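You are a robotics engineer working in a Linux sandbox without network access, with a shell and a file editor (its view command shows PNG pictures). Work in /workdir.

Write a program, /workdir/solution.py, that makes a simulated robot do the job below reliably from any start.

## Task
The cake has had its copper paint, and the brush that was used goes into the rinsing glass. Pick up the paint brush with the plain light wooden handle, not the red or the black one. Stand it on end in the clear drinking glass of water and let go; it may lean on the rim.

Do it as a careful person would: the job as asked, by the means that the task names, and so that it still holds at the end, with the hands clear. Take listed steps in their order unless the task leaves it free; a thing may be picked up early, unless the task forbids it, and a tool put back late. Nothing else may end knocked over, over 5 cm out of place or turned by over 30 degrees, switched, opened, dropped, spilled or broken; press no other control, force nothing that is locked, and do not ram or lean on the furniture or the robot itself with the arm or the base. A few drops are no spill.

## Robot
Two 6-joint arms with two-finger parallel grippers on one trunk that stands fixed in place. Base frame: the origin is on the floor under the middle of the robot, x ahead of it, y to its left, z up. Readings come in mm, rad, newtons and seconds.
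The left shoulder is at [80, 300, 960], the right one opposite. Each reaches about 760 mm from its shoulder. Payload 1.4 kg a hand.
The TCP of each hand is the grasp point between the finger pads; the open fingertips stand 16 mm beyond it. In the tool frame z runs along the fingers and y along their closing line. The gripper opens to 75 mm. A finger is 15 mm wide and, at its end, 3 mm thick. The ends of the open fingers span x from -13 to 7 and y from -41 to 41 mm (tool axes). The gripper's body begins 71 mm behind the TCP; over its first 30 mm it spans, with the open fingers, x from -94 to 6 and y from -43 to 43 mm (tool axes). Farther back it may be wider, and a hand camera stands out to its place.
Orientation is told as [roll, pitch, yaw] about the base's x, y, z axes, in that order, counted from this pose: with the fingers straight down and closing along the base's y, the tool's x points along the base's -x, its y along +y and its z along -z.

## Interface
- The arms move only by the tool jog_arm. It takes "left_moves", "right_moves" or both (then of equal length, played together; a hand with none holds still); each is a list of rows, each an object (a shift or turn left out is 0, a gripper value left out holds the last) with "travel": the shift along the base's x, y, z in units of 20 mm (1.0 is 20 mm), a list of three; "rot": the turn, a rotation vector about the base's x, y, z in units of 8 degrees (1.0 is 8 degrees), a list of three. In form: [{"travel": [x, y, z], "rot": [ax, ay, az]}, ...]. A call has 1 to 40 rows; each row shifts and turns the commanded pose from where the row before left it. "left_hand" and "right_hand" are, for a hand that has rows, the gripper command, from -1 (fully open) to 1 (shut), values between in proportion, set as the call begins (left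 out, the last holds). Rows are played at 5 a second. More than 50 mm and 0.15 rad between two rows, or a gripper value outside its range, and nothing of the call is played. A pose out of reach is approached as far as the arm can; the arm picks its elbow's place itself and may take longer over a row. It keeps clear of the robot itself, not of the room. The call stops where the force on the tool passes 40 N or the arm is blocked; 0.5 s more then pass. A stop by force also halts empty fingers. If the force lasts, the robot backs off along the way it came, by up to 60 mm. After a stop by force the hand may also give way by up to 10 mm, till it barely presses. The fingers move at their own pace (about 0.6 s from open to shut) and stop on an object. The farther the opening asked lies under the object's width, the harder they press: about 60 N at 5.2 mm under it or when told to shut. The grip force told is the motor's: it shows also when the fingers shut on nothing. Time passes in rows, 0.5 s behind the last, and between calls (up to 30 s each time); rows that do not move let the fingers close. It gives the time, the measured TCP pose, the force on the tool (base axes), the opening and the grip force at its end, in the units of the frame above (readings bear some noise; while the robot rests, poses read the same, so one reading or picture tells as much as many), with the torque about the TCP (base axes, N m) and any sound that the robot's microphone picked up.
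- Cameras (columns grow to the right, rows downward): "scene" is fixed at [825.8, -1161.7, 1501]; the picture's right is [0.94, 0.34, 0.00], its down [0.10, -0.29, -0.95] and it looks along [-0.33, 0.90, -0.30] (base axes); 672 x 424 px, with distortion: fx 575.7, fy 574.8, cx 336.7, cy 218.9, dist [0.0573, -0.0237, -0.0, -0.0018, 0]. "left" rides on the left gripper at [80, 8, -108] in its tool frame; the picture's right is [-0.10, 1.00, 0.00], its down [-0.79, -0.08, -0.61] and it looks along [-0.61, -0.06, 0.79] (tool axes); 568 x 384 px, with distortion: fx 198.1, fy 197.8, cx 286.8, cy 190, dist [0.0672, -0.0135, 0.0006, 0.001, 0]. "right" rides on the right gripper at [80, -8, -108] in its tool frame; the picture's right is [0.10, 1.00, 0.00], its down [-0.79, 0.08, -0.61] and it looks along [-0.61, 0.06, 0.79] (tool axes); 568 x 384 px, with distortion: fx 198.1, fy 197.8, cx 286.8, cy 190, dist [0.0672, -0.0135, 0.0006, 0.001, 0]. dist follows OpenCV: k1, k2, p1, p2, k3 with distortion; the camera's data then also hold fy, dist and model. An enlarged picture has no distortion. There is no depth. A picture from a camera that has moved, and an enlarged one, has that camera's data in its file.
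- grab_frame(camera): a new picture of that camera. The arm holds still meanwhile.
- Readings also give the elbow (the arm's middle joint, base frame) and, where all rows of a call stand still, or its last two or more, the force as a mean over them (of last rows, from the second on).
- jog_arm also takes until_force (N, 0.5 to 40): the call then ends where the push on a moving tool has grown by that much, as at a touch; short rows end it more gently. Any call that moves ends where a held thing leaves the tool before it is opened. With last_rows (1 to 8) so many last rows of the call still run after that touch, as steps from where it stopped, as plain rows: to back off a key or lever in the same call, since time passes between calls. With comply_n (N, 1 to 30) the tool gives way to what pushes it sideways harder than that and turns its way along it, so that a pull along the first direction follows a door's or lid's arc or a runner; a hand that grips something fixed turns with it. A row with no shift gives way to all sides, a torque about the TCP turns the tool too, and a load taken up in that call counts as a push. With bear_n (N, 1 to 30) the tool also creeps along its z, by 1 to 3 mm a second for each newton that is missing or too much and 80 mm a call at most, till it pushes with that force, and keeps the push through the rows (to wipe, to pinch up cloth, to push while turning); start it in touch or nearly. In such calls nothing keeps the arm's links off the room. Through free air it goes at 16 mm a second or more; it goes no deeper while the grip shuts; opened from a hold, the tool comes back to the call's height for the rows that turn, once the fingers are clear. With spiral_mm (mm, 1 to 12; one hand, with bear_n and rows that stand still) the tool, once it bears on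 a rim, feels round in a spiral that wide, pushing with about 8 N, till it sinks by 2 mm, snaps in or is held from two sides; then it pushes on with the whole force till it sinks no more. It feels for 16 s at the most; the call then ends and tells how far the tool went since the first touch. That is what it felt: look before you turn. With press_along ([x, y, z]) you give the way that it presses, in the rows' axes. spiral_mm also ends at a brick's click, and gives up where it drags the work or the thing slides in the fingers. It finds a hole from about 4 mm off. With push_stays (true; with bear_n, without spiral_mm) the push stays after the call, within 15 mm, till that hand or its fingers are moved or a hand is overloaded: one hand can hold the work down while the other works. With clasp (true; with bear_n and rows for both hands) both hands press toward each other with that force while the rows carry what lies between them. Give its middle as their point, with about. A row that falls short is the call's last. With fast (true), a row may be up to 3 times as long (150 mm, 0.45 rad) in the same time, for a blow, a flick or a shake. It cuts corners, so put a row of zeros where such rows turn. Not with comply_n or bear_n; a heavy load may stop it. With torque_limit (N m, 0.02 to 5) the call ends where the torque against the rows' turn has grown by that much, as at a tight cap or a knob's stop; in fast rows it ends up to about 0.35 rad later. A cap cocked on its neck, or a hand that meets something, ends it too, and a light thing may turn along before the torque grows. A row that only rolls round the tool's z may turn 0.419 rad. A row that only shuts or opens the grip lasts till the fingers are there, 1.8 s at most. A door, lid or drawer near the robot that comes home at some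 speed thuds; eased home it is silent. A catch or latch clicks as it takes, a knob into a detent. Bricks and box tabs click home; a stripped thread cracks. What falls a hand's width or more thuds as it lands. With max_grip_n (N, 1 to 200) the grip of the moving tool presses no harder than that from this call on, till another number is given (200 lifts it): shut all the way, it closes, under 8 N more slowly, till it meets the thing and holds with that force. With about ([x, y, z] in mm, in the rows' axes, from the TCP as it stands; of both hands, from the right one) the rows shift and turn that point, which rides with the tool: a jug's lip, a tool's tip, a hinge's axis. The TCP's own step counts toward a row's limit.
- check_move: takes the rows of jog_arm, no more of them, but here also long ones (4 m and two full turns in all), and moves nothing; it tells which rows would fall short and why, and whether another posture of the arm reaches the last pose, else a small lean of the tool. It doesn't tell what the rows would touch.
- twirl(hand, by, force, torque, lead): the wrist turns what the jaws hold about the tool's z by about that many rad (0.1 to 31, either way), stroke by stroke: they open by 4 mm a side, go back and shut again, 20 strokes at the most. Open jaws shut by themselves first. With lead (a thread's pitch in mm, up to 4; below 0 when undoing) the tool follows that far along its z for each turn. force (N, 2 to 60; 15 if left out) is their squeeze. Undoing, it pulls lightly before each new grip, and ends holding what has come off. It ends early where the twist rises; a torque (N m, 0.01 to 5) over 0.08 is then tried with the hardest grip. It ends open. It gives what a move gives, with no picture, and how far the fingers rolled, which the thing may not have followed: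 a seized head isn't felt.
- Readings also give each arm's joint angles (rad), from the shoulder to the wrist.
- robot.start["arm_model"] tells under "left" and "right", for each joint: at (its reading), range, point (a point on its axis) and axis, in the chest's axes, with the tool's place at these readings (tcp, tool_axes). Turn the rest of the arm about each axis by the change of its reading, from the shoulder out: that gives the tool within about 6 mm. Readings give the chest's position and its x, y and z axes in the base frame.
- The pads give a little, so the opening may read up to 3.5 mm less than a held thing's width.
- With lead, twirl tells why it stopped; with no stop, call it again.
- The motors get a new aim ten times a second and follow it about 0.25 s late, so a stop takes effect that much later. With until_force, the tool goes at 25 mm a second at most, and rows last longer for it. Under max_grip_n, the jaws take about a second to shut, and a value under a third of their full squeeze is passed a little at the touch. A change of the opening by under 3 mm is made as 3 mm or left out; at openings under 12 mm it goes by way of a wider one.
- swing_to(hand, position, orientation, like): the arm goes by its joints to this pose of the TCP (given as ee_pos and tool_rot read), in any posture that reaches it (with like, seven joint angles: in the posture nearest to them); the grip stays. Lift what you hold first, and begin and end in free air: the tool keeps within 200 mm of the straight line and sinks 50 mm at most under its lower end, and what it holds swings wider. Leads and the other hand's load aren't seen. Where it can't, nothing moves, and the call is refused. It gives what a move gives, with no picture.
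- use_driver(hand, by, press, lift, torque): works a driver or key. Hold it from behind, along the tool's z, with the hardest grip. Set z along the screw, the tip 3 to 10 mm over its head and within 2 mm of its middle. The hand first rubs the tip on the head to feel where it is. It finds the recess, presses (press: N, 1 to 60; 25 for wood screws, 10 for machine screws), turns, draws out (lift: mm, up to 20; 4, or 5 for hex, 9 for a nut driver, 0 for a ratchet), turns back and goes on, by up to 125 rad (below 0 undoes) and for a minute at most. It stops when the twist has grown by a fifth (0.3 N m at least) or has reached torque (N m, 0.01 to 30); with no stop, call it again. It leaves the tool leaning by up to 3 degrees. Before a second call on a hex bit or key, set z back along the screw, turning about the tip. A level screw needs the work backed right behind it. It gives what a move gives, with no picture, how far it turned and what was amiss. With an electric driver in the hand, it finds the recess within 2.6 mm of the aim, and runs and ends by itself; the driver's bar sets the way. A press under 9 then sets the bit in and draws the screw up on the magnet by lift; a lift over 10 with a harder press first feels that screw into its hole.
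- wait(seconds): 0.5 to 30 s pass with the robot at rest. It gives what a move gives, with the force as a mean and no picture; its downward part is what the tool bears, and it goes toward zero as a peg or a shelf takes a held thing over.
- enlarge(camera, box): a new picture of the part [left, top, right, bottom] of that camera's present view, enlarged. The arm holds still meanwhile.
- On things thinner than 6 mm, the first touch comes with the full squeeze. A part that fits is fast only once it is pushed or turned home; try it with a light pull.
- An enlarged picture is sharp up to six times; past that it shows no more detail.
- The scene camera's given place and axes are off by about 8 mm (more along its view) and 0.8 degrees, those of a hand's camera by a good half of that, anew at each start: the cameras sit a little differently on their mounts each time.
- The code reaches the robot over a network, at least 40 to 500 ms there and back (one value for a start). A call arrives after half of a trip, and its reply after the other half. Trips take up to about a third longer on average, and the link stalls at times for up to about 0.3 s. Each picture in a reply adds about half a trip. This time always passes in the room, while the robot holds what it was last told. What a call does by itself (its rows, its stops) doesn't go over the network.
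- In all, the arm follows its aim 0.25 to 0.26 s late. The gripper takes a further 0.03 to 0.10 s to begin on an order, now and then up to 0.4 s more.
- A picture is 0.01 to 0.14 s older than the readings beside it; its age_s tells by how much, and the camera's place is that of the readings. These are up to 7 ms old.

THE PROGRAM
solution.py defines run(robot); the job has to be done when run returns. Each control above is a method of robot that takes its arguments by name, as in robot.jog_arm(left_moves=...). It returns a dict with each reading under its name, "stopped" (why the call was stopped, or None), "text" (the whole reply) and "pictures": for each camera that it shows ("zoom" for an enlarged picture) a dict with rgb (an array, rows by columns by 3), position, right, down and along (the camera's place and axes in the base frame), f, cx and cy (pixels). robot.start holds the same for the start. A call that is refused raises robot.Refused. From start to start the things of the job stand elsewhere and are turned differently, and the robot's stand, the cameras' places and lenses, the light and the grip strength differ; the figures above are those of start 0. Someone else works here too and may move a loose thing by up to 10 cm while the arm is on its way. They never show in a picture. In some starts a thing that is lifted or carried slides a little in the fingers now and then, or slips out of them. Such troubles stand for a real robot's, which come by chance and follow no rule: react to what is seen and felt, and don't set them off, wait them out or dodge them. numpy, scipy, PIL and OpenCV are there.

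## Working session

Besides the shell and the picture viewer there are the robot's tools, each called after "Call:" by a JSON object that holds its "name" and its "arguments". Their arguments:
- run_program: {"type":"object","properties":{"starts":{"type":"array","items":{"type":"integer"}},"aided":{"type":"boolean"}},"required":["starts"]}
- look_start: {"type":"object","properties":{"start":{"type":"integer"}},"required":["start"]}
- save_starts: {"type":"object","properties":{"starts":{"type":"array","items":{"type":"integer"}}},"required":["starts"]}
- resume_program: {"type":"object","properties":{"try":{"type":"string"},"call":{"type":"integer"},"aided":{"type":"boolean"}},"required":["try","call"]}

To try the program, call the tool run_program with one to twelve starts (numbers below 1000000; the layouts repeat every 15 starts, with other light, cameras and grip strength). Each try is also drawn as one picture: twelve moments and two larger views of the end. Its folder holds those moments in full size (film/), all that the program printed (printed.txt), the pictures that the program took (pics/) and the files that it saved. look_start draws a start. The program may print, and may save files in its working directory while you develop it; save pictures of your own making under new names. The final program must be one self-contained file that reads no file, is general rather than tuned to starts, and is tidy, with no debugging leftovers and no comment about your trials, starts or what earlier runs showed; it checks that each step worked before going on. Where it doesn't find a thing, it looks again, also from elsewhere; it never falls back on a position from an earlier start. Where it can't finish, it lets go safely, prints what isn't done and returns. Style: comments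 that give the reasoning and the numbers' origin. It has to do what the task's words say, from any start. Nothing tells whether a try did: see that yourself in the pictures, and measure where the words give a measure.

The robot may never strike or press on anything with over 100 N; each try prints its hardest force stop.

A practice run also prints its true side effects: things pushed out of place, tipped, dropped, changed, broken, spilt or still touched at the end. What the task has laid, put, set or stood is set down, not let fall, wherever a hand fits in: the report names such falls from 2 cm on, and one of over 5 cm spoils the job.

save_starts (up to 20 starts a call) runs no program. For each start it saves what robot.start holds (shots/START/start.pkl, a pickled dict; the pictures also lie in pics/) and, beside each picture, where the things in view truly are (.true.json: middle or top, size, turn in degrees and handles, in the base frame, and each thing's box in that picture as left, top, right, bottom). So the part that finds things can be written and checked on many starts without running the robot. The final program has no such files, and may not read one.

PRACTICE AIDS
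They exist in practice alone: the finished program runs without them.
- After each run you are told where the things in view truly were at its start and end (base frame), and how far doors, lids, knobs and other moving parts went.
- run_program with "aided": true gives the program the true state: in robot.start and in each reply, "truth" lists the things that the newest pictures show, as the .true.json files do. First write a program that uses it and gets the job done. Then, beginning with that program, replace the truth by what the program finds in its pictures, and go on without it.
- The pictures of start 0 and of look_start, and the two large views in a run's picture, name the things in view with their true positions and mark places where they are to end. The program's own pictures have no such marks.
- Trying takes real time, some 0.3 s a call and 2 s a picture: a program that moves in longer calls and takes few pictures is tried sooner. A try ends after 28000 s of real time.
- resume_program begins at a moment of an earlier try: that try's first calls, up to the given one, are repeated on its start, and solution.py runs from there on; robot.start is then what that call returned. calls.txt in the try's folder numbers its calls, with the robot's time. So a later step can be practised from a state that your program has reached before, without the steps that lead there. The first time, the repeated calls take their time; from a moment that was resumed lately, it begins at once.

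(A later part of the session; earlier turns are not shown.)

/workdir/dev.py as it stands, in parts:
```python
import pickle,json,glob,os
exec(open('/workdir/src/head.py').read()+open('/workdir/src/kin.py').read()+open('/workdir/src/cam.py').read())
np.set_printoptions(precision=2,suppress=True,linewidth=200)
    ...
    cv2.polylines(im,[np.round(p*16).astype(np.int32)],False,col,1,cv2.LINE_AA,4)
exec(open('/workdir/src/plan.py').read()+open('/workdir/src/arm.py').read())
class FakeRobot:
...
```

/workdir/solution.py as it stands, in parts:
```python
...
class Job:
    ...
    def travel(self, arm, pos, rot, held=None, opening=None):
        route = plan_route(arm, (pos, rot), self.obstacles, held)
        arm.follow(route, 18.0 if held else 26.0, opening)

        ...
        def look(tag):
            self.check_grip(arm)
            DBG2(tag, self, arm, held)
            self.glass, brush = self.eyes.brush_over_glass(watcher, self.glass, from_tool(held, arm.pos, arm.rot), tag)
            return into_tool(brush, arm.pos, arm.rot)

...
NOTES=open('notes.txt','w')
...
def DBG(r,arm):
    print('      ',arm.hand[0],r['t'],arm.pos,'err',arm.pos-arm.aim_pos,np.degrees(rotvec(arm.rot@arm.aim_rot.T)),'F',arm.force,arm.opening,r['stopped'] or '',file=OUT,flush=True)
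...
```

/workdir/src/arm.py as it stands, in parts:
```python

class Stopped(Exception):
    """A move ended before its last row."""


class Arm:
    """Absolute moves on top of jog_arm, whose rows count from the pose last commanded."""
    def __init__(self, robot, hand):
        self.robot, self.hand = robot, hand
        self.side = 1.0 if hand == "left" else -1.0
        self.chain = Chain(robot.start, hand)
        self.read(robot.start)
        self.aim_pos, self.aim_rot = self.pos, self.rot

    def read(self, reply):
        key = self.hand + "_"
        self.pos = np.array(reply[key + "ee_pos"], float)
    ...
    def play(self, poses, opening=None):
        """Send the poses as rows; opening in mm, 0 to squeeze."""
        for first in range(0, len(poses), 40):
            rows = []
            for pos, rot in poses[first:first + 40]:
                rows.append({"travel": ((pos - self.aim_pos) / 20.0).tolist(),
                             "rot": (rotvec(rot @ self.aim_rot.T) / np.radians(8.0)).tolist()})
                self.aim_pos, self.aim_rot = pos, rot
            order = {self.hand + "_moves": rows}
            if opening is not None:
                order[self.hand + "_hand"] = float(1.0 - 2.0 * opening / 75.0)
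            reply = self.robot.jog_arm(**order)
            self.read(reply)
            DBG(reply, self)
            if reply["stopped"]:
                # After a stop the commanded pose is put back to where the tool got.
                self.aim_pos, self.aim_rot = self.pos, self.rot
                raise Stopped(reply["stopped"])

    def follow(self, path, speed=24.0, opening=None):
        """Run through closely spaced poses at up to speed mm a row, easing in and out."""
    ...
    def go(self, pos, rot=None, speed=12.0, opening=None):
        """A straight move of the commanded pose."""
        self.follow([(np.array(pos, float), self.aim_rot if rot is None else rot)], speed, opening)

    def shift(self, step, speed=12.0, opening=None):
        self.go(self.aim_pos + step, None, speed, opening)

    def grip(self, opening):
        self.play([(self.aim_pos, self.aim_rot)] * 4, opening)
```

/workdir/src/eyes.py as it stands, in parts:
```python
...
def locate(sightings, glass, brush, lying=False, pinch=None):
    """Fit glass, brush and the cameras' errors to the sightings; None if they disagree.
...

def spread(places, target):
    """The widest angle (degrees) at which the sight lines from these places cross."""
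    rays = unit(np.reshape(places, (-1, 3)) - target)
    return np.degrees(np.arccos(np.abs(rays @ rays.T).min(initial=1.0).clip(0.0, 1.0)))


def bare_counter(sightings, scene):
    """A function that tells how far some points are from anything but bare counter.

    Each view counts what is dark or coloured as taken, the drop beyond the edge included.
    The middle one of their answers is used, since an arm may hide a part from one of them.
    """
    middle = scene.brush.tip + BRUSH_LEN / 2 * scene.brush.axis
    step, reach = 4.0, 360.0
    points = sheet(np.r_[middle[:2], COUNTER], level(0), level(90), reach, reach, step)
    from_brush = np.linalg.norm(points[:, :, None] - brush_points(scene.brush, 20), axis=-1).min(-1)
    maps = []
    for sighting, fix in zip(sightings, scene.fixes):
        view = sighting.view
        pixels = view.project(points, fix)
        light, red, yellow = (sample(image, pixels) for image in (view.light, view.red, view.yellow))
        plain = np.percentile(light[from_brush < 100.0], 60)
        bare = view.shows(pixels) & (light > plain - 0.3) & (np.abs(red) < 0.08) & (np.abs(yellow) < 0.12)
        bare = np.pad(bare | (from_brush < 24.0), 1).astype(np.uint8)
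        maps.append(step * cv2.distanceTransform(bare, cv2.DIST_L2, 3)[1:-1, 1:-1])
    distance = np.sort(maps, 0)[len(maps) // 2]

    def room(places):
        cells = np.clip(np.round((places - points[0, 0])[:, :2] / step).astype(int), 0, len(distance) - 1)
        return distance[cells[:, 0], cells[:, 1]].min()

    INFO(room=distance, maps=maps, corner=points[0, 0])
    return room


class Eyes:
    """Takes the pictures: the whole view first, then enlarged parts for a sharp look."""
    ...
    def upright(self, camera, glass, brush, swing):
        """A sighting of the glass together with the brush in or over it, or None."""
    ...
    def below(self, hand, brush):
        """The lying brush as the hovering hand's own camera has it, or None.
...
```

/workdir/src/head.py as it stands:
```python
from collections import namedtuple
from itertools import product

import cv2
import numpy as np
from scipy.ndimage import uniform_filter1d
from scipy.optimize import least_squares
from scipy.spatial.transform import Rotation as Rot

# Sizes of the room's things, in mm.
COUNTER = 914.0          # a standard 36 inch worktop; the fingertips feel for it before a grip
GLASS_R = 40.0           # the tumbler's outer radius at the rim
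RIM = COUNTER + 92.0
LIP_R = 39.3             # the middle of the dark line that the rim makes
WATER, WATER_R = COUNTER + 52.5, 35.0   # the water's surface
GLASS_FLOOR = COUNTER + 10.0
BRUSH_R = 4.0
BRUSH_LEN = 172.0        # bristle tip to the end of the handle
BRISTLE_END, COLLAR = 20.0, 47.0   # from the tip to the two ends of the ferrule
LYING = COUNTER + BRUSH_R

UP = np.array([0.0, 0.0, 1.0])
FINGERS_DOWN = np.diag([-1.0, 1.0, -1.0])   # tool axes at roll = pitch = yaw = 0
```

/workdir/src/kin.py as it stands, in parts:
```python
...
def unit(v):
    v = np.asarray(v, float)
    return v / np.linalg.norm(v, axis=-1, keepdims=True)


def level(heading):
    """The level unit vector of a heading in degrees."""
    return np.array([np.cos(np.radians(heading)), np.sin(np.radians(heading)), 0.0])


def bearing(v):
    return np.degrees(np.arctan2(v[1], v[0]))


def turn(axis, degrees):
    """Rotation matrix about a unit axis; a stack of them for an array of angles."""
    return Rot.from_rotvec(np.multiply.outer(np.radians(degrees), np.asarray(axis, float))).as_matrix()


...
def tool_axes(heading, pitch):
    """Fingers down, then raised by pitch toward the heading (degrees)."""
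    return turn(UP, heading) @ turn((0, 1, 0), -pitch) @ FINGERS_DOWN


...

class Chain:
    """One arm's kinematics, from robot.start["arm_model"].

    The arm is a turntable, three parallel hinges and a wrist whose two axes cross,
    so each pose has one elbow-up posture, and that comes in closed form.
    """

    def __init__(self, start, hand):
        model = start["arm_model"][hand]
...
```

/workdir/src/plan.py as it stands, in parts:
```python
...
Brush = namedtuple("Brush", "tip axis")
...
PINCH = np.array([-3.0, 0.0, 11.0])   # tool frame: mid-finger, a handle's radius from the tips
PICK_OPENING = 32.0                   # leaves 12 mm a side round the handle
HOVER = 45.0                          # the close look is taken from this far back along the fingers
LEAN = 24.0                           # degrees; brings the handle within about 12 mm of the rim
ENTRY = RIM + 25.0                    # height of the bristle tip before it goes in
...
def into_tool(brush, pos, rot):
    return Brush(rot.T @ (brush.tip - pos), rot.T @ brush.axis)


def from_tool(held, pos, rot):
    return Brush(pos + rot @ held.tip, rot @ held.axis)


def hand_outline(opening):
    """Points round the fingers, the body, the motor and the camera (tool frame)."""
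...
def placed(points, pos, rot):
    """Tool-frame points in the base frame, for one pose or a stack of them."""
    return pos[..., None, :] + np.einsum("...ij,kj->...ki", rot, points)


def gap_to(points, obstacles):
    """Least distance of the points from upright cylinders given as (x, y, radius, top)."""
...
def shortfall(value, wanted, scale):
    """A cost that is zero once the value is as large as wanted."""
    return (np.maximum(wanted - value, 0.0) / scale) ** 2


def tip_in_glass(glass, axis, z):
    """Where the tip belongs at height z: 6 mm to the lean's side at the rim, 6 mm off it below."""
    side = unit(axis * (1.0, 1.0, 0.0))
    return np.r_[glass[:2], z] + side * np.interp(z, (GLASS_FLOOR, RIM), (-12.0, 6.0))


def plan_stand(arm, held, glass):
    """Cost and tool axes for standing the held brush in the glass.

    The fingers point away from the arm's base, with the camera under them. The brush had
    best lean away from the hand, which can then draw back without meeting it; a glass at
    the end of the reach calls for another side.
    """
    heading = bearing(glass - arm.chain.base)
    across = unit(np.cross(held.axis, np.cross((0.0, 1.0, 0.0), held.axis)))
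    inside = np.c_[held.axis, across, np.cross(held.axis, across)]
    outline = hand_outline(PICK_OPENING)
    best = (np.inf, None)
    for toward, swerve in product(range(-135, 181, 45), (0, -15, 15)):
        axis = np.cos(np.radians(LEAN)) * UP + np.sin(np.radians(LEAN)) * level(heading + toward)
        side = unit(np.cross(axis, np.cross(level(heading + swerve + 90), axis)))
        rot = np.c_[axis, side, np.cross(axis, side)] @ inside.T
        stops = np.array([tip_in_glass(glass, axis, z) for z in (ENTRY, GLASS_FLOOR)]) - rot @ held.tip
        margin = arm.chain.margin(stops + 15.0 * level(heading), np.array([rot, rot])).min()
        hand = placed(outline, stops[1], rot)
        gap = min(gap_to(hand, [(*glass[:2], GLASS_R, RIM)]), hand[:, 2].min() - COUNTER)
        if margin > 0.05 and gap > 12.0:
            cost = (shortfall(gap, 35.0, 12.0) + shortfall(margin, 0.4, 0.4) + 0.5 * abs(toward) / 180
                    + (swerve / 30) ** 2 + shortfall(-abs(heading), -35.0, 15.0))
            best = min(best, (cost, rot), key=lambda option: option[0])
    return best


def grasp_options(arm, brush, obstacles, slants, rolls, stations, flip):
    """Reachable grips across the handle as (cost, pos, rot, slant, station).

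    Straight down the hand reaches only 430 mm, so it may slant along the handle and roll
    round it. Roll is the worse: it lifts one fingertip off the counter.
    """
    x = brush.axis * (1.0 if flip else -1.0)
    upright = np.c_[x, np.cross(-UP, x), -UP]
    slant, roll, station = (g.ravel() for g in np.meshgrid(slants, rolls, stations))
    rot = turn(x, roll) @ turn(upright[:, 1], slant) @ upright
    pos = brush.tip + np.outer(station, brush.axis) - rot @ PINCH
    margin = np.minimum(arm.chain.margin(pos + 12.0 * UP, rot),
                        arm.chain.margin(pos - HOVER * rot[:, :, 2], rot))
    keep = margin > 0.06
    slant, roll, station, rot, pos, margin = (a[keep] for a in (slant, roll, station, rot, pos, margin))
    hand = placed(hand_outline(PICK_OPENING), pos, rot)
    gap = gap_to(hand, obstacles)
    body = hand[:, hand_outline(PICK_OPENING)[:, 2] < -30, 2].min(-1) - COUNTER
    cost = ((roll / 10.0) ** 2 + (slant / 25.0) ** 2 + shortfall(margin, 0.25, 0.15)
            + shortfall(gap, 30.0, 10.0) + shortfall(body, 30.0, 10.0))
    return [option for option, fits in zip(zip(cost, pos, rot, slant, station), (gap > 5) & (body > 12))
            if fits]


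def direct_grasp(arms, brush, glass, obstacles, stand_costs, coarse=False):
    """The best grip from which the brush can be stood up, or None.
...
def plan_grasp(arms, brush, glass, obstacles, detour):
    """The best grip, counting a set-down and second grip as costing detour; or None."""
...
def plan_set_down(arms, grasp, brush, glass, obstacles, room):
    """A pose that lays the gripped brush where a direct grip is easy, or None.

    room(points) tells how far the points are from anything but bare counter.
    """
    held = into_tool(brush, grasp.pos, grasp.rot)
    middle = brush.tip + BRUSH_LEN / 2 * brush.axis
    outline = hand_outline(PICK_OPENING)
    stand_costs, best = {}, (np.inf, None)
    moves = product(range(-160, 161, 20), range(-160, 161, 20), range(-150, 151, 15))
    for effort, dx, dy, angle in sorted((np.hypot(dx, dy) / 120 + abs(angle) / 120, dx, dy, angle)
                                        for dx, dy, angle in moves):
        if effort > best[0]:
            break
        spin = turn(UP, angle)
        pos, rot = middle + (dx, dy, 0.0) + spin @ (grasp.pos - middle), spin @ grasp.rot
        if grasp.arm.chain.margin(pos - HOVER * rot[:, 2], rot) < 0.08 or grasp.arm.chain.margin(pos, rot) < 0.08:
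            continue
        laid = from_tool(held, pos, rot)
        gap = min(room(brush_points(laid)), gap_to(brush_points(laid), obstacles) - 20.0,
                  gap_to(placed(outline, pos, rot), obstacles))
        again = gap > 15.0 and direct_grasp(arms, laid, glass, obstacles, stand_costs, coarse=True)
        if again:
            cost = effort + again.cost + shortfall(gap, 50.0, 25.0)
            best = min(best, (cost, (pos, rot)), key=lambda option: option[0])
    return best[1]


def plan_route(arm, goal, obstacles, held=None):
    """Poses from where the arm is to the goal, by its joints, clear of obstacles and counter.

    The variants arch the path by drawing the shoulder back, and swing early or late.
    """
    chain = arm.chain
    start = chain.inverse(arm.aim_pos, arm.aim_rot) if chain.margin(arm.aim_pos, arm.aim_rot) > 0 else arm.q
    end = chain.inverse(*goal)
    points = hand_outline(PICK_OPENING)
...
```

```bash
cd /workdir; python3 - <<'E'
s=open('src/plan.py').read()
a=s.index("def plan_stand("); b=s.index("def grasp_options(")
s=s[:a]+'''def plan_stand(arm, held, glass, leans=(LEAN,)):
    """Cost and tool axes for standing the held brush in the glass; (inf, None) if out of reach.

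    The fingers point away from the arm's base, with the camera under them. The brush had
    best lean away from the hand, which can then draw back without meeting it; a glass at
    the end of the reach calls for another side.
    """
    heading = bearing(glass - arm.chain.base)
    across = unit(np.cross(held.axis, np.cross((0.0, 1.0, 0.0), held.axis)))
    inside = np.c_[held.axis, across, np.cross(held.axis, across)]
    outline = hand_outline(PICK_OPENING)
    best = (np.inf, None)
    for lean, toward, swerve in product(leans, range(-135, 181, 45), (0, -15, 15)):
        axis = np.cos(np.radians(lean)) * UP + np.sin(np.radians(lean)) * level(heading + toward)
        side = unit(np.cross(axis, np.cross(level(heading + swerve + 90), axis)))
        rot = np.c_[axis, side, np.cross(axis, side)] @ inside.T
        stops = np.array([tip_in_glass(glass, axis, z) for z in (ENTRY, GLASS_FLOOR)]) - rot @ held.tip
        margin = arm.chain.margin(stops + 12.0 * level(heading), np.array([rot, rot])).min()
        hand = placed(outline, stops[1], rot)
        gap = min(gap_to(hand, [(*glass[:2], GLASS_R, RIM)]), hand[:, 2].min() - COUNTER)
        if margin > 0.05 and gap > 10.0:
            cost = (shortfall(gap, 35.0, 12.0) + shortfall(margin, 0.4, 0.4) + 0.5 * abs(toward) / 180
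                    + (swerve / 30) ** 2 + ((lean - LEAN) / 10.0) ** 2 + shortfall(-abs(heading), -35.0, 15.0))
            best = min(best, (cost, rot), key=lambda option: option[0])
    return best


'''+s[b:]
a=s.index("def plan_route(")
s=s[:a]+'''def plan_perch(arm, glass, crowd, taken):
    """A pose in which the free hand's camera has the glass and the air above it, or None.

    It looks down steeply, so that bare counter is behind the rim, and from well aside of the
    places taken before. crowd holds points that the other hand will occupy.
    """
    best = (np.inf, None)
    for aside, dip in product(range(20, 91, 10), (28, 35, 42)):
        heading = -arm.side * aside
        eye = glass + 430.0 * (np.sin(np.radians(dip)) * UP - np.cos(np.radians(dip)) * level(heading))
        # The camera looks 38 degrees up from the fingers, which hide what is above its axis:
        # the rim goes 27 degrees below that, which leaves 150 mm of the brush in view.
        rot = tool_axes(heading, 90.0 - 38.0 - (dip - 27.0))
        pos = eye - rot @ CAMERA
        gap = np.linalg.norm(placed(hand_outline(0.0), pos, rot)[:, None] - crowd, axis=-1).min()
        fresh = min(spread([eye, place], glass) for place in taken)
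        if arm.chain.margin(pos, rot) > 0.08 and gap > 60.0 and fresh > 12.0:
            cost = (shortfall(fresh, 45.0, 15.0) + shortfall(gap, 120.0, 30.0) + ((aside - 60) / 30) ** 2
                    + ((dip - 35) / 12) ** 2 + shortfall(-eye[0], -480.0, 40.0))   # the cake stands at the back
            best = min(best, (cost, (pos, rot)), key=lambda option: option[0])
    return best[1]


'''+s[a:]
s=s.replace("PICK_OPENING = 32.0 ","CAMERA = np.array([80.0, 0.0, -108.0])\nPICK_OPENING = 32.0 ")
s=s.replace('''    """Where the tip belongs at height z: 6 mm to the lean's side at the rim, 6 mm off it below."""''','''    """Where the tip belongs at height z: near the middle, drawn away from the lean as it sinks."""''')
s=s.replace("again = gap > 15.0 and direct_grasp","again = gap > 25.0 and direct_grasp")
open('src/plan.py','w').write(s)
s=open('src/arm.py').read()
s=s.replace("            DBG(reply, self)\n","")
s=s.replace('''class Stopped(Exception):
    """A move ended before its last row."""
''','''# ---------------------------------------------------------------- moving

class Setback(Exception):
    """A step didn't work; the hands are freed and the job starts over with a new look."""
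''').replace('raise Stopped(reply["stopped"])','raise Setback(reply["stopped"])')
open('src/arm.py','w').write(s)
s=open('src/eyes.py').read()
a=s.index("def spread("); b=s.index("def bare_counter")
sp=s[a:b]; s=s[:a]+s[b:]
open('src/eyes.py','w').write(s)
s=open('src/kin.py').read()
s=s.replace("class Chain:",sp+"class Chain:")
open('src/kin.py','w').write(s)
E
cat > src/job.py <<'E'


# ---------------------------------------------------------------- the job

# Where the free hands wait and look over the counter: x, y to the hand's own side, z,
# heading inward, and pitch. The later ones serve when the first doesn't show everything.
LOOKOUTS = ((330.0, 280.0, 1200.0, 45.0, 35.0), (420.0, 330.0, 1220.0, 70.0, 22.0),
            (300.0, 220.0, 1220.0, 5.0, 25.0))
SLIM = 14.0   # opening of a free hand: nearly shut fingers hide the least from its camera


class Job:
    def __init__(self, robot):
        self.robot = robot
        self.arms = [Arm(robot, "left"), Arm(robot, "right")]
        self.eyes = Eyes(robot)
        self.glass = None     # the middle of its rim
        self.grasp = None     # the grip under way, from the approach till the hand is clear again
        self.held = None      # the brush in the tool's frame, while it is in the fingers
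        self.lifted = False   # whether the brush has ever been off the counter
        self.detours = 0

    @property
    def obstacles(self):
        return [] if self.glass is None else [(*self.glass[:2], GLASS_R, RIM)]

    def other(self, arm):
        return self.arms[1] if arm is self.arms[0] else self.arms[0]

    def travel(self, arm, pos, rot, opening=None):
        """Through free air; without an opening the hand is carrying the brush."""
        held = self.held if opening is None else None
        neighbour = self.other(arm).pos
        route = plan_route(arm, (pos, rot), self.obstacles + [(*neighbour[:2], 60.0, neighbour[2] + 100.0)], held)
        arm.follow(route, 18.0 if held else 26.0, opening)

    def park(self, arm, lookout=LOOKOUTS[0]):
        x, y, z, heading, pitch = lookout
        pos = np.array([x, arm.side * y, z])
        if arm.pos[2] < COUNTER + 40.0:   # a hand may begin below the counter's edge
            arm.go(np.r_[arm.pos[:2], COUNTER + 60.0], speed=20.0)
        if np.linalg.norm(arm.aim_pos - pos) > 1.0:
            self.travel(arm, pos, tool_axes(-arm.side * heading, pitch), SLIM)

    def survey(self):
        """Find the glass and the lying brush; returns the brush and the room on the counter."""
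        sightings = []
        for lookout in LOOKOUTS:
            for arm in self.arms:
                self.park(arm, lookout)
            fresh, glass, brush = self.eyes.survey(("scene", "right", "left"), self.glass)
            sightings = fresh + [old for old in sightings if old.view.camera != "scene"]
            if glass is not None:
                self.glass = glass
            rims = sum(sighting.rim is not None for sighting in sightings)
            traces = sum(sighting.marks is not None for sighting in sightings)
            # One camera alone misjudges distance by centimetres; that has to do only at the last.
            if brush and min(rims, traces) >= (1 if lookout is LOOKOUTS[-1] else 2):
                scene = locate(sightings, glass, brush, lying=True)
                if scene:
                    self.glass = scene.glass
                    for arm in self.arms:
                        self.park(arm)
                    return scene.brush, bare_counter(sightings, scene)
                sightings = []
        raise Setback("can't see both the glass and the wooden brush on the counter")

    def look_at_glass(self, watcher, brush, swing, pinch=None):
        """The brush in or over the glass, from the scene camera and the free hand; or None.

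        The free hand moves on to other places till two sight lines cross at a useful angle.
        """
        busy = self.other(watcher)
        hand = placed(hand_outline(PICK_OPENING), busy.pos, busy.rot)
        crowd = np.vstack([hand, hand + (self.glass - brush.tip) * (1.0, 1.0, 0.0)]) if self.held else hand
        sightings = [self.eyes.upright("scene", self.glass, brush, swing)]
        taken = [np.array(self.robot.start["pictures"]["scene"]["position"], float)]
        for _ in range(4):
            if len(taken) > 1 or not watcher.perched:
                perch = plan_perch(watcher, self.glass, crowd, taken)
                if perch is None:
                    break
                self.travel(watcher, *perch, SLIM)
                watcher.perched = True
            taken.append(watcher.pos + watcher.rot @ CAMERA)
            sightings = [s for s in sightings + [self.eyes.upright(watcher.hand, self.glass, brush, swing)] if s]
            for pair in combinations(sightings[::-1], 2):
                if spread([sighting.view.position for sighting in pair], self.glass) > 20.0:
                    scene = locate(pair, self.glass, brush, pinch=pinch)
                    if scene:
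                        self.glass = scene.glass
                        return scene.brush
        return None

    def feel_down(self, arm, deepest):
        """Lower the fingertips till they bear on the counter.

        Joint friction swamps the force reading, but the arm is a soft spring: in touch, the
        command goes on down and the tool stays.
        """
        heights = [arm.pos[2]]
        while arm.pos[2] > deepest:
            arm.play([(arm.aim_pos - step * UP, arm.aim_rot) for step in (2.0, 4.0)])
            heights.append(arm.pos[2])
            if len(heights) > 2 and heights[-3] - heights[-1] < 2.5 or arm.force[2] > 18.0:
                return

    def check_grip(self, arm):
        if not 2.5 < arm.opening < 12.0:   # the handle is 7 to 9 mm thick, and the pads give
            raise Setback("the brush isn't in the fingers")

    def pick(self, grasp, brush):
        """Take the brush, steering by the hand's own camera on the way down."""
        arm, pos, rot = grasp.arm, grasp.pos, grasp.rot
        self.travel(arm, pos - HOVER * rot[:, 2], rot, PICK_OPENING)
        self.grasp = grasp
        for height, tolerance in ((18.0, 35.0), (12.0, 12.0)):
            seen = self.eyes.below(arm.hand, brush)
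            if seen is None:
                raise Setback("the brush isn't under the hand")
            spin = turn(UP, bearing(seen.axis) - bearing(brush.axis))
            planned, pos, rot = pos, seen.tip + spin @ (pos - brush.tip), spin @ rot
            if np.linalg.norm(pos - planned) > tolerance:
                raise Setback("the brush has been moved")
            # The soft joints stop short of their aim; the second step adds what the first lacked.
            trail = (arm.aim_pos - arm.pos) * (1.0, 1.0, 0.0) if height < 18.0 else 0.0
            arm.go(pos + height * UP + trail, rot)
            brush = seen
        if abs((arm.pos - pos) @ rot[:, 1] - (arm.pos - pos)[2] * rot[2, 1]) > 8.0:
            raise Setback("the hand can't get over the brush")
        self.feel_down(arm, pos[2] - 12.0)
        arm.grip(16.0)
        arm.shift(-2.0 * UP)   # tilted fingers rise as they close
        arm.grip(0.0)
        self.check_grip(arm)
        self.grasp, self.held = grasp._replace(pos=pos, rot=rot), into_tool(brush, pos, rot)
        self.lifted = True
        arm.go(pos + 15.0 * UP, speed=8.0)
        arm.go(pos - HOVER * rot[:, 2])
        self.check_grip(arm)

    def set_down(self, arm, pos, rot):
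        self.travel(arm, pos - HOVER * rot[:, 2], rot)
        self.check_grip(arm)
        arm.go(pos + 12.0 * UP)
        self.feel_down(arm, pos[2] - 10.0)
        self.release(arm)

    def release(self, arm):
        """Open the fingers and draw them back off the brush."""
        arm.grip(PICK_OPENING)
        self.held = None
        arm.shift(8.0 * UP - 8.0 * arm.aim_rot[:, 2])
        arm.shift(5.0 * UP - HOVER * arm.aim_rot[:, 2])
        self.grasp = None

    def measure_grip(self, arm):
        """See how the brush sits in the fingers now, and where the glass is against it."""
        self.check_grip(arm)
        brush = self.look_at_glass(self.other(arm), from_tool(self.held, arm.pos, arm.rot), 32.0,
                                   arm.pos + arm.rot @ PINCH)
        arm.rest()
        self.check_grip(arm)
        if brush is None:
            raise Setback("can't see the held brush together with the glass")
        self.held = into_tool(brush, arm.pos, arm.rot)
        return brush

    def stand(self, arm):
        """Carry the brush to the glass and lower it in, bristles first, looking at each stage."""
        def attitude():
            rot = plan_stand(arm, self.held, self.glass, (LEAN, LEAN - 9.0, LEAN - 18.0))[1]
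            if rot is None:
                raise Setback("the glass is out of reach with the brush held like this")
            return rot

        def lead(z, rot, speed=12.0):
            """Bring the tip to height z; the arm keeps trailing its aim by as much as it does now."""
            pos = tip_in_glass(self.glass, rot @ self.held.axis, z) - rot @ self.held.tip
            arm.go(pos + arm.aim_pos - arm.pos, rot @ arm.rot.T @ arm.aim_rot, speed)

        # The first look is taken well short of the glass, since the brush may have turned in the grip.
        rot = attitude()
        short = np.r_[self.glass[:2], ENTRY + 30.0] - 100.0 * level(bearing(self.glass - arm.chain.base))
        self.travel(arm, short - rot @ self.held.tip, rot)
        self.measure_grip(arm)
        for _ in range(4):
            lead(ENTRY, attitude())
            brush = self.measure_grip(arm)
            if off_middle(brush, self.glass, brush.tip[2]) > 20.0 or brush.axis[2] < 0.8:
                continue
            lead(ENTRY, arm.rot)
            lead(RIM - 25.0, arm.rot)
            brush = self.measure_grip(arm)
            if off_middle(brush, self.glass, brush.tip[2]) < 30.0 and brush.axis[2] > 0.8:
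                lead(GLASS_FLOOR + 2.0, arm.rot, speed=8.0)
                self.check_grip(arm)
                self.release(arm)
                return
            arm.shift((ENTRY - brush.tip[2]) * UP)
        raise Setback("the brush won't line up with the glass")

    def standing(self, watcher):
        """Whether the brush is seen standing in the glass, with the other hand out of the way."""
        self.park(self.other(watcher))
        brush = self.look_at_glass(watcher, Brush(np.r_[self.glass[:2], GLASS_FLOOR], UP), 50.0)
        return bool(brush and brush.axis[2] > 0.6 and brush.tip[2] < GLASS_FLOOR + 25.0
                    and off_middle(brush, self.glass, RIM) < GLASS_R + 8.0)

    def attempt(self):
        """One grip: stand the brush in the glass (True), or lay it where that is possible."""
        brush, room = self.survey()
        grasp = plan_grasp(self.arms, brush, self.glass, self.obstacles, 4.0 + 4.0 * self.detours)
        if grasp and not grasp.direct:
            pose = plan_set_down(self.arms, grasp, brush, self.glass, self.obstacles, room)
            if pose:
                self.pick(grasp, brush)
                self.set_down(grasp.arm, *pose)
                self.detours += 1
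                return False
            grasp = direct_grasp(self.arms, brush, self.glass, self.obstacles, {})
        if grasp is None:
            raise Setback("no grip reaches the brush")
        self.pick(grasp, brush)
        self.stand(grasp.arm)
        if not self.standing(self.other(grasp.arm)):
            raise Setback("the brush isn't seen standing in the glass")
        return True

    def free_hands(self):
        """Lay a brush that is still held back where it was taken, and draw the hand clear."""
        if self.grasp is None:
            return
        arm = self.grasp.arm
        try:
            arm.rest()
            if self.held and 2.5 < arm.opening < 12.0:
                tip = from_tool(self.held, arm.pos, arm.rot).tip
                if np.linalg.norm((tip - self.glass)[:2]) < 2.0 * GLASS_R:
                    arm.shift(max(ENTRY + 15.0 - tip[2], 0.0) * UP)
                self.set_down(arm, self.grasp.pos, self.grasp.rot)
        except Setback as trouble:
            print(f"While laying the brush back: {trouble}")
        if self.grasp:
            self.release(arm)

    def run(self):
        for _ in range(8):
            try:
                if self.attempt():
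                    return True
            except (Setback, self.robot.Refused) as trouble:
                print(f"Starting over: {trouble}")
                self.free_hands()
                if self.lifted and self.standing(self.arms[1]):
                    return True
        return False


def off_middle(brush, glass, z):
    """How far from the glass's axis the brush passes at height z."""
    point = brush.tip + brush.axis * (z - brush.tip[2]) / max(brush.axis[2], 0.1)
    return np.linalg.norm((point - glass)[:2])


def run(robot):
    job = Job(robot)
    done = job.run()
    for arm in job.arms:
        job.park(arm)
    print("The wooden brush stands in the glass." if done else
          "Not done: the wooden brush isn't seen standing in the glass.")
E
python3 - <<'E'
s=open('/workdir/src/head.py').read().replace("import product","import combinations, product")
open('/workdir/src/head.py','w').write(s)
s=open('/workdir/src/arm.py').read()
s=s.replace('''        self.aim_pos, self.aim_rot = self.pos, self.rot

    def read''','''        self.aim_pos, self.aim_rot = self.pos, self.rot
        self.perched = False   # whether its camera is trained on the glass

    def read''')
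s=s.replace('''    def grip(self, opening):''','''    def rest(self):
        """Take fresh readings."""
        self.play([(self.aim_pos, self.aim_rot)])

    def grip(self, opening):''')
open('/workdir/src/arm.py','w').write(s)
s=open('/workdir/src/job.py').read()
s=s.replace('''        arm.follow(route, 18.0''','''        arm.perched = False
        arm.follow(route, 18.0''')
open('/workdir/src/job.py','w').write(s)
E
cat > src/dev_log.py <<'E'


import pickle, builtins, time, traceback
np.set_printoptions(precision=0, suppress=True, linewidth=200)
LOG=[]; TR={}; LAST={}; NOTES=open('notes.txt','w')
def note(*a): builtins.print(*a,file=NOTES,flush=True)
def print(*a): builtins.print(*a); note('PRINT',*a)
def INFO(**k): LAST.update(k)
def brush_of(T):
    b=T.get('wooden paint brush')
    if b is None: return None
    c=np.array(b['centre']); br=T.get('wooden paint brush bristles')
    if br: u=unit(np.array(br['pivot'])-c)
    else:
        h=b['foot_top_z'][1]-b['foot_top_z'][0]; e=np.radians(np.arange(0,88,.2)); e=e[np.argmin(np.abs(150*np.sin(e)+6.5*np.cos(e)-h))] if h>11 else 0
        u=level(b['yaw'])*np.cos(e)-UP*np.sin(e)
    return Brush(c+97*u,-u)
class Spy:
    def __init__(s,robot): s.r=robot; s.start=robot.start; s.Refused=robot.Refused; s.t=0
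    def __getattr__(s,name):
        def call(**k):
            r=getattr(s.r,name)(**k)
            if any(x['name']=='wooden paint brush' for x in r.get('truth') or []): TR.pop('wooden paint brush bristles',None)
            for x in r.get('truth') or []: TR[x['name']]=x
            for cam,p in (r.get('pictures') or {}).items():
                p=dict(p); p['rgb']=cv2.imencode('.png',np.asarray(p['rgb']))[1]
                LOG.append((name,k.get('camera'),p,dict(TR))); note(f'  pic{len(LOG)-1}',name,k)
            if name=='jog_arm':
                h='left' if 'left_moves' in k else 'right'
                note('      jog',h[0],len(k[h+'_moves']),r['t'],np.array(r[h+'_ee_pos']),'F',np.array(r[h+'_contact_force']),r[h+'_opening'],r['stopped'] or '')
            return r
        return call
def wrap(name,after):
    f=globals()[name]
    def g(*a,**k):
        LAST.clear(); t=time.process_time(); r=f(*a,**k); after(r,*a,**k)
        if time.process_time()-t>1.5: note('   slow',name,round(time.process_time()-t,1))
        return r
    globals()[name]=g
def a_glass(r,view,centre,reach,*a): note('    GLASS',view.camera,reach,'%.2f'%r[0],r[1]); LOG.append(('glass',view.camera,(centre,reach,r),None))
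def a_trace(r,view,guess,*a,**k):
    note('    TRACE',view.camera,''.join('-P'[int(m.pinned)] for m in r) if r else 'NONE',{k:(round(float(v),2) if np.ndim(v)==0 else v) for k,v in LAST.items()}); LOG.append(('trace',view.camera,(tuple(guess),a,k,r and [tuple(m) for m in r]),None))
def a_loc(r,S,*a,**k):
    t=''
    if r and TR:
        b=brush_of(TR); g=np.r_[TR['rinsing glass']['centre'][:2],RIM]
        t=f"ERR glass {r.glass-g} rel {(r.brush.tip-r.glass)-(b.tip-g)} {np.degrees(np.arccos(min(1,r.brush.axis@b.axis))):.0f}deg"
    note('  LOCATE',[s.view.camera for s in S],'chi %.0f'%LAST['chi'],*((r.glass,'tip-glass',r.brush.tip-r.glass,r.brush.axis*100) if r else ('NONE',)),t)
def a_grasp(g,arms,brush,*a): note('GRASP',*((g.arm.hand,'%.1f'%g.cost,g.direct,g.station,into_tool(brush,g.pos,g.rot).axis*100,'roll %.0f'%np.degrees(g.rot[2,1])) if g else (None,)))
wrap('match_glass',a_glass); wrap('trace_brush',a_trace); wrap('locate',a_loc); wrap('plan_grasp',a_grasp)
wrap('plan_set_down',lambda r,*a:note('SETDOWN',r and r[0])); wrap('plan_perch',lambda r,*a:note('  PERCH',r and (r[0],r[1][:,2]*100)))
wrap('on_counter',lambda r,*a:note('    on_counter',r.tip,'%.0f'%bearing(r.axis)))
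_run=run
def run(robot):
    try: _run(Spy(robot))
    except Exception: note(traceback.format_exc()); raise
    finally: pickle.dump(LOG,open('log2.pkl','wb'))
E
cat > build.sh <<'E'
cd /workdir/src
if [ "$1" = dev ]; then cat head.py kin.py cam.py plan.py glass.py brush.py eyes.py arm.py job.py dev_log.py > ../solution.py
else cat head.py kin.py cam.py plan.py glass.py brush.py eyes.py arm.py job.py | grep -v '^ *INFO(' > ../solution.py; fi
python3 -m py_compile ../solution.py && wc -l ../solution.py
E
sh build.sh dev
```

```text
1190 ../solution.py
```

Call:
{"name": "run_program", "arguments": {"starts": [20,21], "aided": true}}

```text
start 20: the program crashed; ended at 160 s after 132 calls; force stops 0; side effects: none; picture: runs/008_start20/film.png
truly, at the start (base frame, mm): wooden paint brush middle [395.0, -45.0, 918.0], turned -152.0 degrees; rinsing glass middle [560.0, -89.0, 960.0], turned -90.0 degrees; top tool cabinet drawer middle [552.0, 335.0, 779.0], slid to 0.0 (shut 0.0, open 475.0); wide black brush middle [614.0, 150.0, 919.0], turned -86.0 degrees; wooden paint brush bristles middle [319.0, -86.0, 918.0], turned to 0.3 degrees (shut 0.0, open 55.0); fine red brush middle [656.0, 159.0, 917.0], turned -93.0 degrees; pink icing comb middle [630.0, -400.0, 915.0], turned -90.0 degrees; wide black brush bristles middle [620.0, 60.0, 920.0], turned to 0.4 degrees (shut 0.0, open 55.0); fine red brush bristles middle [652.0, 77.0, 917.0], turned to 0.3 degrees (shut 0.0, open 55.0)
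truly, at the end (base frame, mm): wooden paint brush middle [520.0, -113.0, 918.0], turned -122.0 degrees; rinsing glass middle [573.0, -101.0, 960.0], turned -97.0 degrees; wooden paint brush bristles middle [474.0, -186.0, 919.0], turned to -0.3 degrees (shut 0.0, open 55.0); wide black brush middle [614.0, 150.0, 919.0], turned -86.0 degrees; pink icing comb middle [630.0, -400.0, 915.0], turned -90.0 degrees; small paint bowl middle [678.0, -160.0, 937.0], turned -90.0 degrees; fine red brush middle [656.0, 159.0, 917.0], turned -93.0 degrees; wide black brush bristles middle [620.0, 60.0, 920.0], turned to 0.4 degrees (shut 0.0, open 55.0)
truly, parts that move: top tool cabinet drawer slides from 0 (shut) to 475 (open) mm: 0 at the start, 0 to 0 on the way, 0 at the end; wooden paint brush bristles turns from 0 (shut) to 55 (open) degrees: 0.3 at the start, -0.3 to 0.5 on the way, -0.3 at the end; wide black brush bristles turns from 0 (shut) to 55 (open) degrees: 0.4 at the start, 0.4 to 0.4 on the way, 0.4 at the end; fine red brush bristles turns from 0 (shut) to 55 (open) degrees: 0.3 at the start, 0.3 to 0.3 on the way, 0.3 at the end; turntable platter turns from 0 (shut) to 360 (open) degrees: 0 at the start, 0 to 0 on the way, 0 at the end; left base cupboard door turns from 0 (shut) to 108 (open) degrees: 0 at the start, 0 to 0 on the way, 0 at the end
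Starting over: can't see the held brush together with the glass
Starting over: stopped in row 3 (right hand): the held thing left the tool; the commanded pose is now the measured one
Traceback (most recent call last):
  File "solution.py", line 1188, in run
    try: _run(Spy(robot))
         ~~~~^^^^^^^^^^^^
  File "solution.py", line 1129, in run
    done = job.run()
  File "solution.py", line 1111, in run
    if self.attempt():
       ~~~~~~~~~~~~^^
  File "solution.py", line 1073, in attempt
    brush, room = self.survey()
                  ~~~~~~~~~~~^^
  File "solution.py", line 911, in survey
    self.park(arm, lookout)
    ~~~~~~~~~^^^^^^^^^^^^^^
  File "solution.py", line 904, in park
    self.travel(arm, pos, tool_axes(-arm.side * heading, pitch), SLIM)
    ~~~~~~~~~~~^^^^^^^^^^^^^^^^^^^^^^^^^^^^^^^^^^^^^^^^^^^^^^^^^^^^^^^
  File "solution.py", line 896, in travel
    arm.follow(route, 18.0 if held else 26.0, opening)
    ~~~~~~~~~~^^^^^^^^^^^^^^^^^^^^^^^^^^^^^^^^^^^^^^^^
  File "solution.py", line 835, in follow
    path = [(self.aim_pos, self.aim_rot)] + list(path)
                                            ~~~~^^^^^^
TypeError: 'NoneType' object is not iterable

start 21: the program ran to its end; ended at 238 s after 269 calls; force stops 0; side effects: none; picture: runs/008_start21/film.png
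truly, at the start (base frame, mm): wooden paint brush middle [395.0, -126.0, 918.0], turned 65.0 degrees; rinsing glass middle [560.0, -123.0, 960.0], turned -90.0 degrees; top tool cabinet drawer middle [552.0, 385.0, 779.0], slid to 0.0 (shut 0.0, open 475.0); wide black brush middle [614.0, 116.0, 919.0], turned -86.0 degrees; wooden paint brush bristles middle [432.0, -49.0, 918.0], turned to 0.3 degrees (shut 0.0, open 55.0); fine red brush middle [656.0, 125.0, 917.0], turned -93.0 degrees; pink icing comb middle [630.0, -350.0, 915.0], turned -90.0 degrees; wide black brush bristles middle [620.0, 26.0, 920.0], turned to 0.4 degrees (shut 0.0, open 55.0)
truly, at the end (base frame, mm): wooden paint brush middle [482.0, -160.0, 918.0], turned 85.0 degrees; rinsing glass middle [560.0, -123.0, 960.0], turned -90.0 degrees; green cake middle [835.0, -370.0, 1122.0], turned -90.0 degrees; cake board middle [832.0, -372.0, 1045.0], turned -90.0 degrees; turntable platter middle [831.0, -378.0, 1037.0], turned to 0.0 degrees (shut 0.0, open 360.0); small paint bowl middle [678.0, -194.0, 937.0], turned -90.0 degrees; wide black brush middle [614.0, 116.0, 919.0], turned -86.0 degrees; fine red brush middle [656.0, 125.0, 917.0], turned -93.0 degrees; pink icing comb middle [630.0, -350.0, 915.0], turned -90.0 degrees
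truly, parts that move: top tool cabinet drawer slides from 0 (shut) to 475 (open) mm: 0 at the start, 0 to 0 on the way, 0 at the end; wooden paint brush bristles turns from 0 (shut) to 55 (open) degrees: 0.3 at the start, -0.6 to 0.5 on the way, 0.3 at the end; wide black brush bristles turns from 0 (shut) to 55 (open) degrees: 0.4 at the start, 0.4 to 0.4 on the way, 0.4 at the end; left base cupboard door turns from 0 (shut) to 108 (open) degrees: 0 at the start, 0 to 0 on the way, 0 at the end; turntable platter turns from 0 (shut) to 360 (open) degrees: 0 at the start, 0 to 0 on the way, 0 at the end; fine red brush bristles turns from 0 (shut) to 55 (open) degrees: 0.3 at the start, 0.3 to 0.3 on the way, 0.3 at the end; third wall cupboard cupboard door turns from 0 (shut) to 94 (open) degrees: 0 at the start, 0 to 0 on the way, 0 at the end
Starting over: the brush isn't in the fingers
Starting over: the brush isn't under the hand
Starting over: the brush isn't under the hand
Starting over: the brush isn't under the hand
Starting over: the brush isn't under the hand
Starting over: the brush isn't under the hand
Starting over: the brush isn't under the hand
Not done: the wooden brush isn't seen standing in the glass.
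```

```bash
cd /workdir; wc -l src/*; grep -v '  pic' runs/008_start20/notes.txt | cut -c1-200 | head -120
```

```text
   73 src/arm.py
  120 src/brush.py
   83 src/cam.py
   57 src/dev_log.py
   54 src/dev_truth.py
   54 src/exp1.py
   97 src/exp2.py
  137 src/eyes.py
   83 src/glass.py
   23 src/head.py
  273 src/job.py
  108 src/kin.py
  233 src/plan.py
 1395 total
      jog l 15 3.0 [ 399.  288. 1217.] F [ 1. -0.  2.] 14.3 
      jog r 18 6.8 [ 398. -298. 1222.] F [ 4. -2.  8.] 14.4 
    GLASS scene 400.0 0.89 [ 565. -107. 1007.]
    GLASS scene 45.0 0.91 [ 564. -112. 1005.]
    TRACE scene PPP {'tone': 0.22, 'scale': 1.05, 'bristles': array([10., 12., 20.]), 'ferrule': array([-8., -8., 27.]), 'handle': array([ 60., -37., 125.])}
    on_counter [ 312. -114.  918.] 30
    GLASS right 45.0 0.97 [ 567.  -85. 1006.]
    TRACE right -PP {'tone': 0.22, 'scale': 0.99, 'bristles': array([11., 14., 20.]), 'ferrule': array([-9., -7., 27.]), 'handle': array([ 60., -37., 125.])}
    GLASS left 45.0 0.77 [547. -79. 988.]
    TRACE left -PP {'tone': 0.22, 'scale': 1.02, 'bristles': array([11., 14., 20.]), 'ferrule': array([-9., -8., 27.]), 'handle': array([ 57., -37., 125.])}
  LOCATE ['scene', 'right', 'left'] chi 4 [ 558.  -80. 1006.] tip-glass [-249.  -12.  -88.] [87. 50. -0.] ERR glass [-2.  9.  0.] rel [  1. -10.  -0.] 1deg
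GRASP right 0.6 True 138 [-97.   0.  26.] roll 0
      jog r 20 16.6 [ 481.  -50. 1002.] F [ 1. -1.  1.] 32.4 
    TRACE right --P {'tone': 0.2, 'scale': 0.99, 'bristles': array([0., 0., 0.]), 'ferrule': array([0., 0., 0.]), 'handle': array([ 42., -25.,  85.])}
    on_counter [313. -88. 918.] 29
      jog r 5 18.8 [495. -43. 973.] F [-8. -6. -4.] 32.4 
    TRACE right --P {'tone': 0.21, 'scale': 1.01, 'bristles': array([0., 0., 0.]), 'ferrule': array([0., 0., 0.]), 'handle': array([ 39., -23.,  78.])}
    on_counter [314. -89. 918.] 29
      jog r 8 21.6 [431. -25. 958.] F [5. 4. 3.] 32.4 
      jog r 2 22.8 [431. -24. 954.] F [3. 2. 2.] 32.4 
      jog r 2 23.9 [431. -25. 951.] F [4. 3. 2.] 32.4 
      jog r 2 25.1 [431. -25. 946.] F [4. 4. 2.] 32.4 
      jog r 2 26.2 [431. -24. 944.] F [ 1. -1.  1.] 32.4 
      jog r 2 27.4 [431. -24. 940.] F [8. 6. 3.] 32.4 
      jog r 2 28.6 [431. -25. 939.] F [4. 5. 4.] 32.4 
      jog r 2 29.7 [431. -24. 938.] F [5. 4. 4.] 32.4 
      jog r 4 31.4 [430. -24. 937.] F [4. 2. 3.] 16.4 
      jog r 3 32.8 [431. -24. 937.] F [3. 3. 4.] 16.2 
      jog r 4 34.5 [432. -24. 936.] F [1. 2. 2.] 5.3 
      jog r 12 37.7 [497. -44. 969.] F [-7. -5. -4.] 5.3 
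      jog r 5 39.5 [488. -49. 988.] F [-1. -1. -2.] 5.3 
      jog r 18 44.0 [ 579. -118. 1203.] F [7. 4. 4.] 5.5 
    GLASS scene 45.0 0.89 [ 565. -108. 1006.]
    TRACE scene -PP {'tone': 0.22, 'scale': 0.98, 'bristles': array([ 3., -1., 19.]), 'ferrule': array([-8., -8., 27.]), 'handle': array([ 59., -37., 125.])}
  PERCH (array([ 401.,  108., 1202.]), array([ 50., -60., -63.]))
      jog l 12 48.6 [ 468.  117. 1222.] F [-4.  2. -5.] 14.3 
    GLASS left 45.0 0.20 [ 557. -100.  971.]
    GLASS left 150.0 0.29 [ 652. -133.  983.]
    GLASS left 45.0 0.21 [ 569. -129.  953.]
  PERCH (array([ 328.,    4., 1202.]), array([ 73., -27., -63.]))
      jog l 7 52.4 [ 397.   12. 1221.] F [ -3.   8. -10.] 14.3 
    GLASS left 45.0 0.19 [ 544.  -78. 1043.]
    GLASS left 150.0 0.29 [ 495. -330. 1056.]
    GLASS left 45.0 0.28 [ 500. -339. 1053.]
  PERCH (array([ 370.,   78., 1202.]), array([ 60., -50., -63.]))
      jog l 6 55.9 [ 437.   84. 1217.] F [ 4. -5.  7.] 14.3 
    GLASS left 45.0 0.20 [ 584.  -71. 1023.]
    GLASS left 150.0 0.30 [ 657. -135.  981.]
    GLASS left 45.0 0.20 [ 624. -173. 1037.]
  PERCH None
      jog r 1 58.3 [ 578. -118. 1202.] F [3. 2. 2.] 5.5 
PRINT Starting over: can't see the held brush together with the glass
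      jog r 1 59.2 [ 578. -118. 1202.] F [2. 2. 1.] 5.5 
      jog r 3 60.5 [ 578. -118. 1202.] F [2. 2. 1.] 5.5 
      jog r 17 64.7 [488. -49. 997.] F [-7. -5. -5.] 5.5 
      jog r 5 66.4 [498. -42. 970.] F [-0. -0.  1.] 5.5 
      jog r 2 67.5 [498. -42. 965.] F [-0. -0.  2.] 5.5 
      jog r 2 68.6 [497. -43. 956.] F [-2. -1. -0.] 5.5 
      jog r 2 69.8 [497. -43. 951.] F [3. 2. 2.] 5.5 
      jog r 2 70.9 [497. -43. 946.] F [3. 3. 1.] 5.5 
      jog r 2 72.0 [498. -43. 942.] F [4. 2. 2.] 5.5 
      jog r 2 73.2 [497. -42. 937.] F [5. 4. 2.] 5.5 
      jog r 2 74.3 [497. -42. 936.] F [7. 6. 4.] 5.5 
      jog r 2 75.4 [498. -43. 936.] F [7. 6. 6.] 5.5 
      jog r 4 77.6 [500. -48. 939.] F [2. 1. 1.] 32.2 
      jog r 4 79.1 [498. -45. 943.] F [-2. -2. -2.] 32.4 
      jog r 7 81.2 [487. -51. 986.] F [ 0. -0. -1.] 32.4 
      jog l 14 84.7 [ 398.  286. 1219.] F [2. 0. 4.] 14.3 
    GLASS scene 45.0 0.91 [ 564. -108. 1006.]
    TRACE scene NONE {}
  PERCH (array([ 370., -238., 1202.]), array([ 60.,  50., -63.]))
      jog r 15 90.1 [ 440. -255. 1224.] F [3. 0. 4.] 14.4 
    GLASS right 45.0 0.52 [ 571.  -87. 1007.]
    GLASS right 150.0 0.56 [ 569.  -91. 1009.]
    GLASS right 45.0 0.55 [ 570.  -87. 1008.]
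    TRACE right NONE {}
  PERCH (array([ 328., -164., 1202.]), array([ 73.,  27., -63.]))
      jog r 6 94.4 [ 398. -180. 1221.] F [ 1. -1. -1.] 14.4 
    GLASS right 45.0 0.47 [ 572.  -84. 1008.]
    GLASS right 150.0 0.46 [ 566.  -88. 1012.]
    GLASS right 45.0 0.51 [ 568.  -86. 1010.]
  PERCH None
      jog r 12 99.0 [ 400. -298. 1222.] F [-2.  1. -7.] 14.4 
    GLASS scene 45.0 0.92 [ 564. -108. 1006.]
    TRACE scene PPP {'tone': 0.22, 'scale': 1.04, 'bristles': array([10., 12., 20.]), 'ferrule': array([-8., -8., 27.]), 'handle': array([ 58., -37., 125.])}
    on_counter [ 383. -139.  918.] 32
    GLASS right 45.0 0.90 [ 568.  -87. 1006.]
    TRACE right PPP {'tone': 0.22, 'scale': 0.99, 'bristles': array([11., 14., 20.]), 'ferrule': array([-9., -8., 27.]), 'handle': array([ 59., -37., 125.])}
    GLASS left 45.0 0.82 [546. -78. 989.]
    TRACE left PPP {'tone': 0.22, 'scale': 0.98, 'bristles': array([11., 14., 20.]), 'ferrule': array([-9., -8., 27.]), 'handle': array([ 57., -37., 125.])}
  LOCATE ['scene', 'right', 'left'] chi 4 [ 559.  -80. 1006.] tip-glass [-179.  -37.  -88.] [85. 52. -0.] ERR glass [-1.  9.  0.] rel [ 3. -9. -0.] 3deg
GRASP right 5.4 False 60 [-94.   0.  34.] roll -5
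SETDOWN [385. -63. 927.]
      jog r 18 109.2 [ 479. -111.  997.] F [1. 1. 4.] 32.4 
    TRACE right -PP {'tone': 0.22, 'scale': 1.01, 'bristles': array([ 9., 11., 16.]), 'ferrule': array([-11.,  -8.,  27.]), 'handle': array([ 50., -37., 125.])}
    on_counter [ 385. -112.  918.] 31
      jog r 5 111.4 [ 496. -104.  969.] F [-5. -3. -2.] 32.4 
    TRACE right -PP {'tone': 0.22, 'scale': 1.01, 'bristles': array([ 5.,  6., 10.]), 'ferrule': array([-11.,  -8.,  27.]), 'handle': array([ 51., -37., 125.])}
    on_counter [ 384. -111.  918.] 29
      jog r 8 114.2 [434. -82. 957.] F [8. 6. 2.] 32.4 
      jog r 2 115.3 [433. -83. 953.] F [4. 2. 2.] 32.4 
      jog r 2 116.4 [433. -82. 951.] F [3. 2. 2.] 32.4 
      jog r 2 117.6 [432. -83. 946.] F [4. 2. 0.] 32.4 
      jog r 2 118.7 [432. -82. 944.] F [6. 5. 2.] 32.4 
      jog r 2 119.8 [432. -82. 941.] F [2. 2. 1.] 32.4 
      jog r 2 121.0 [433. -82. 940.] F [3. 4. 3.] 32.4 
      jog r 2 122.2 [433. -82. 939.] F [2. 3. 4.] 32.4 
      jog r 4 123.9 [433. -82. 937.] F [2. 2. 3.] 16.2 
      jog r 3 125.2 [433. -82. 937.] F [2. 3. 3.] 16.2 
      jog r 4 127.0 [433. -82. 937.] F [2. 1. 2.] 6.6 
      jog r 12 130.1 [491. -97. 963.] F [-8. -4. -3.] 6.4 
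      jog r 5 131.8 [ 481. -102.  980.] F [ 1.  0. -3.] 6.4 
      jog r 13 133.6 [ 475. -105.  988.] F [-0. -0. -0.] 0.0 stopped in row 3 (right hand): the held thing left the tool; the commanded pose is now the measured one
PRINT Starting over: stopped in row 3 (right hand): the held thing left the tool; the commanded pose is now the measured one
      jog r 1 134.5 [ 475. -105.  988.] F [-1.  1. -0.] 0.0 
      jog r 4 136.2 [ 475. -105.  988.] F [-0. -0.  0.] 32.0 
      jog r 4 137.8 [ 472. -107.  994.] F [ 2.  1. -2.] 32.0 
      jog r 7 139.9 [ 447. -108. 1036.] F [ 1. -1. -2.] 32.0 
    GLASS scene 45.0 0.91 [ 577. -109. 1010.]
    TRACE scene NONE {}
```

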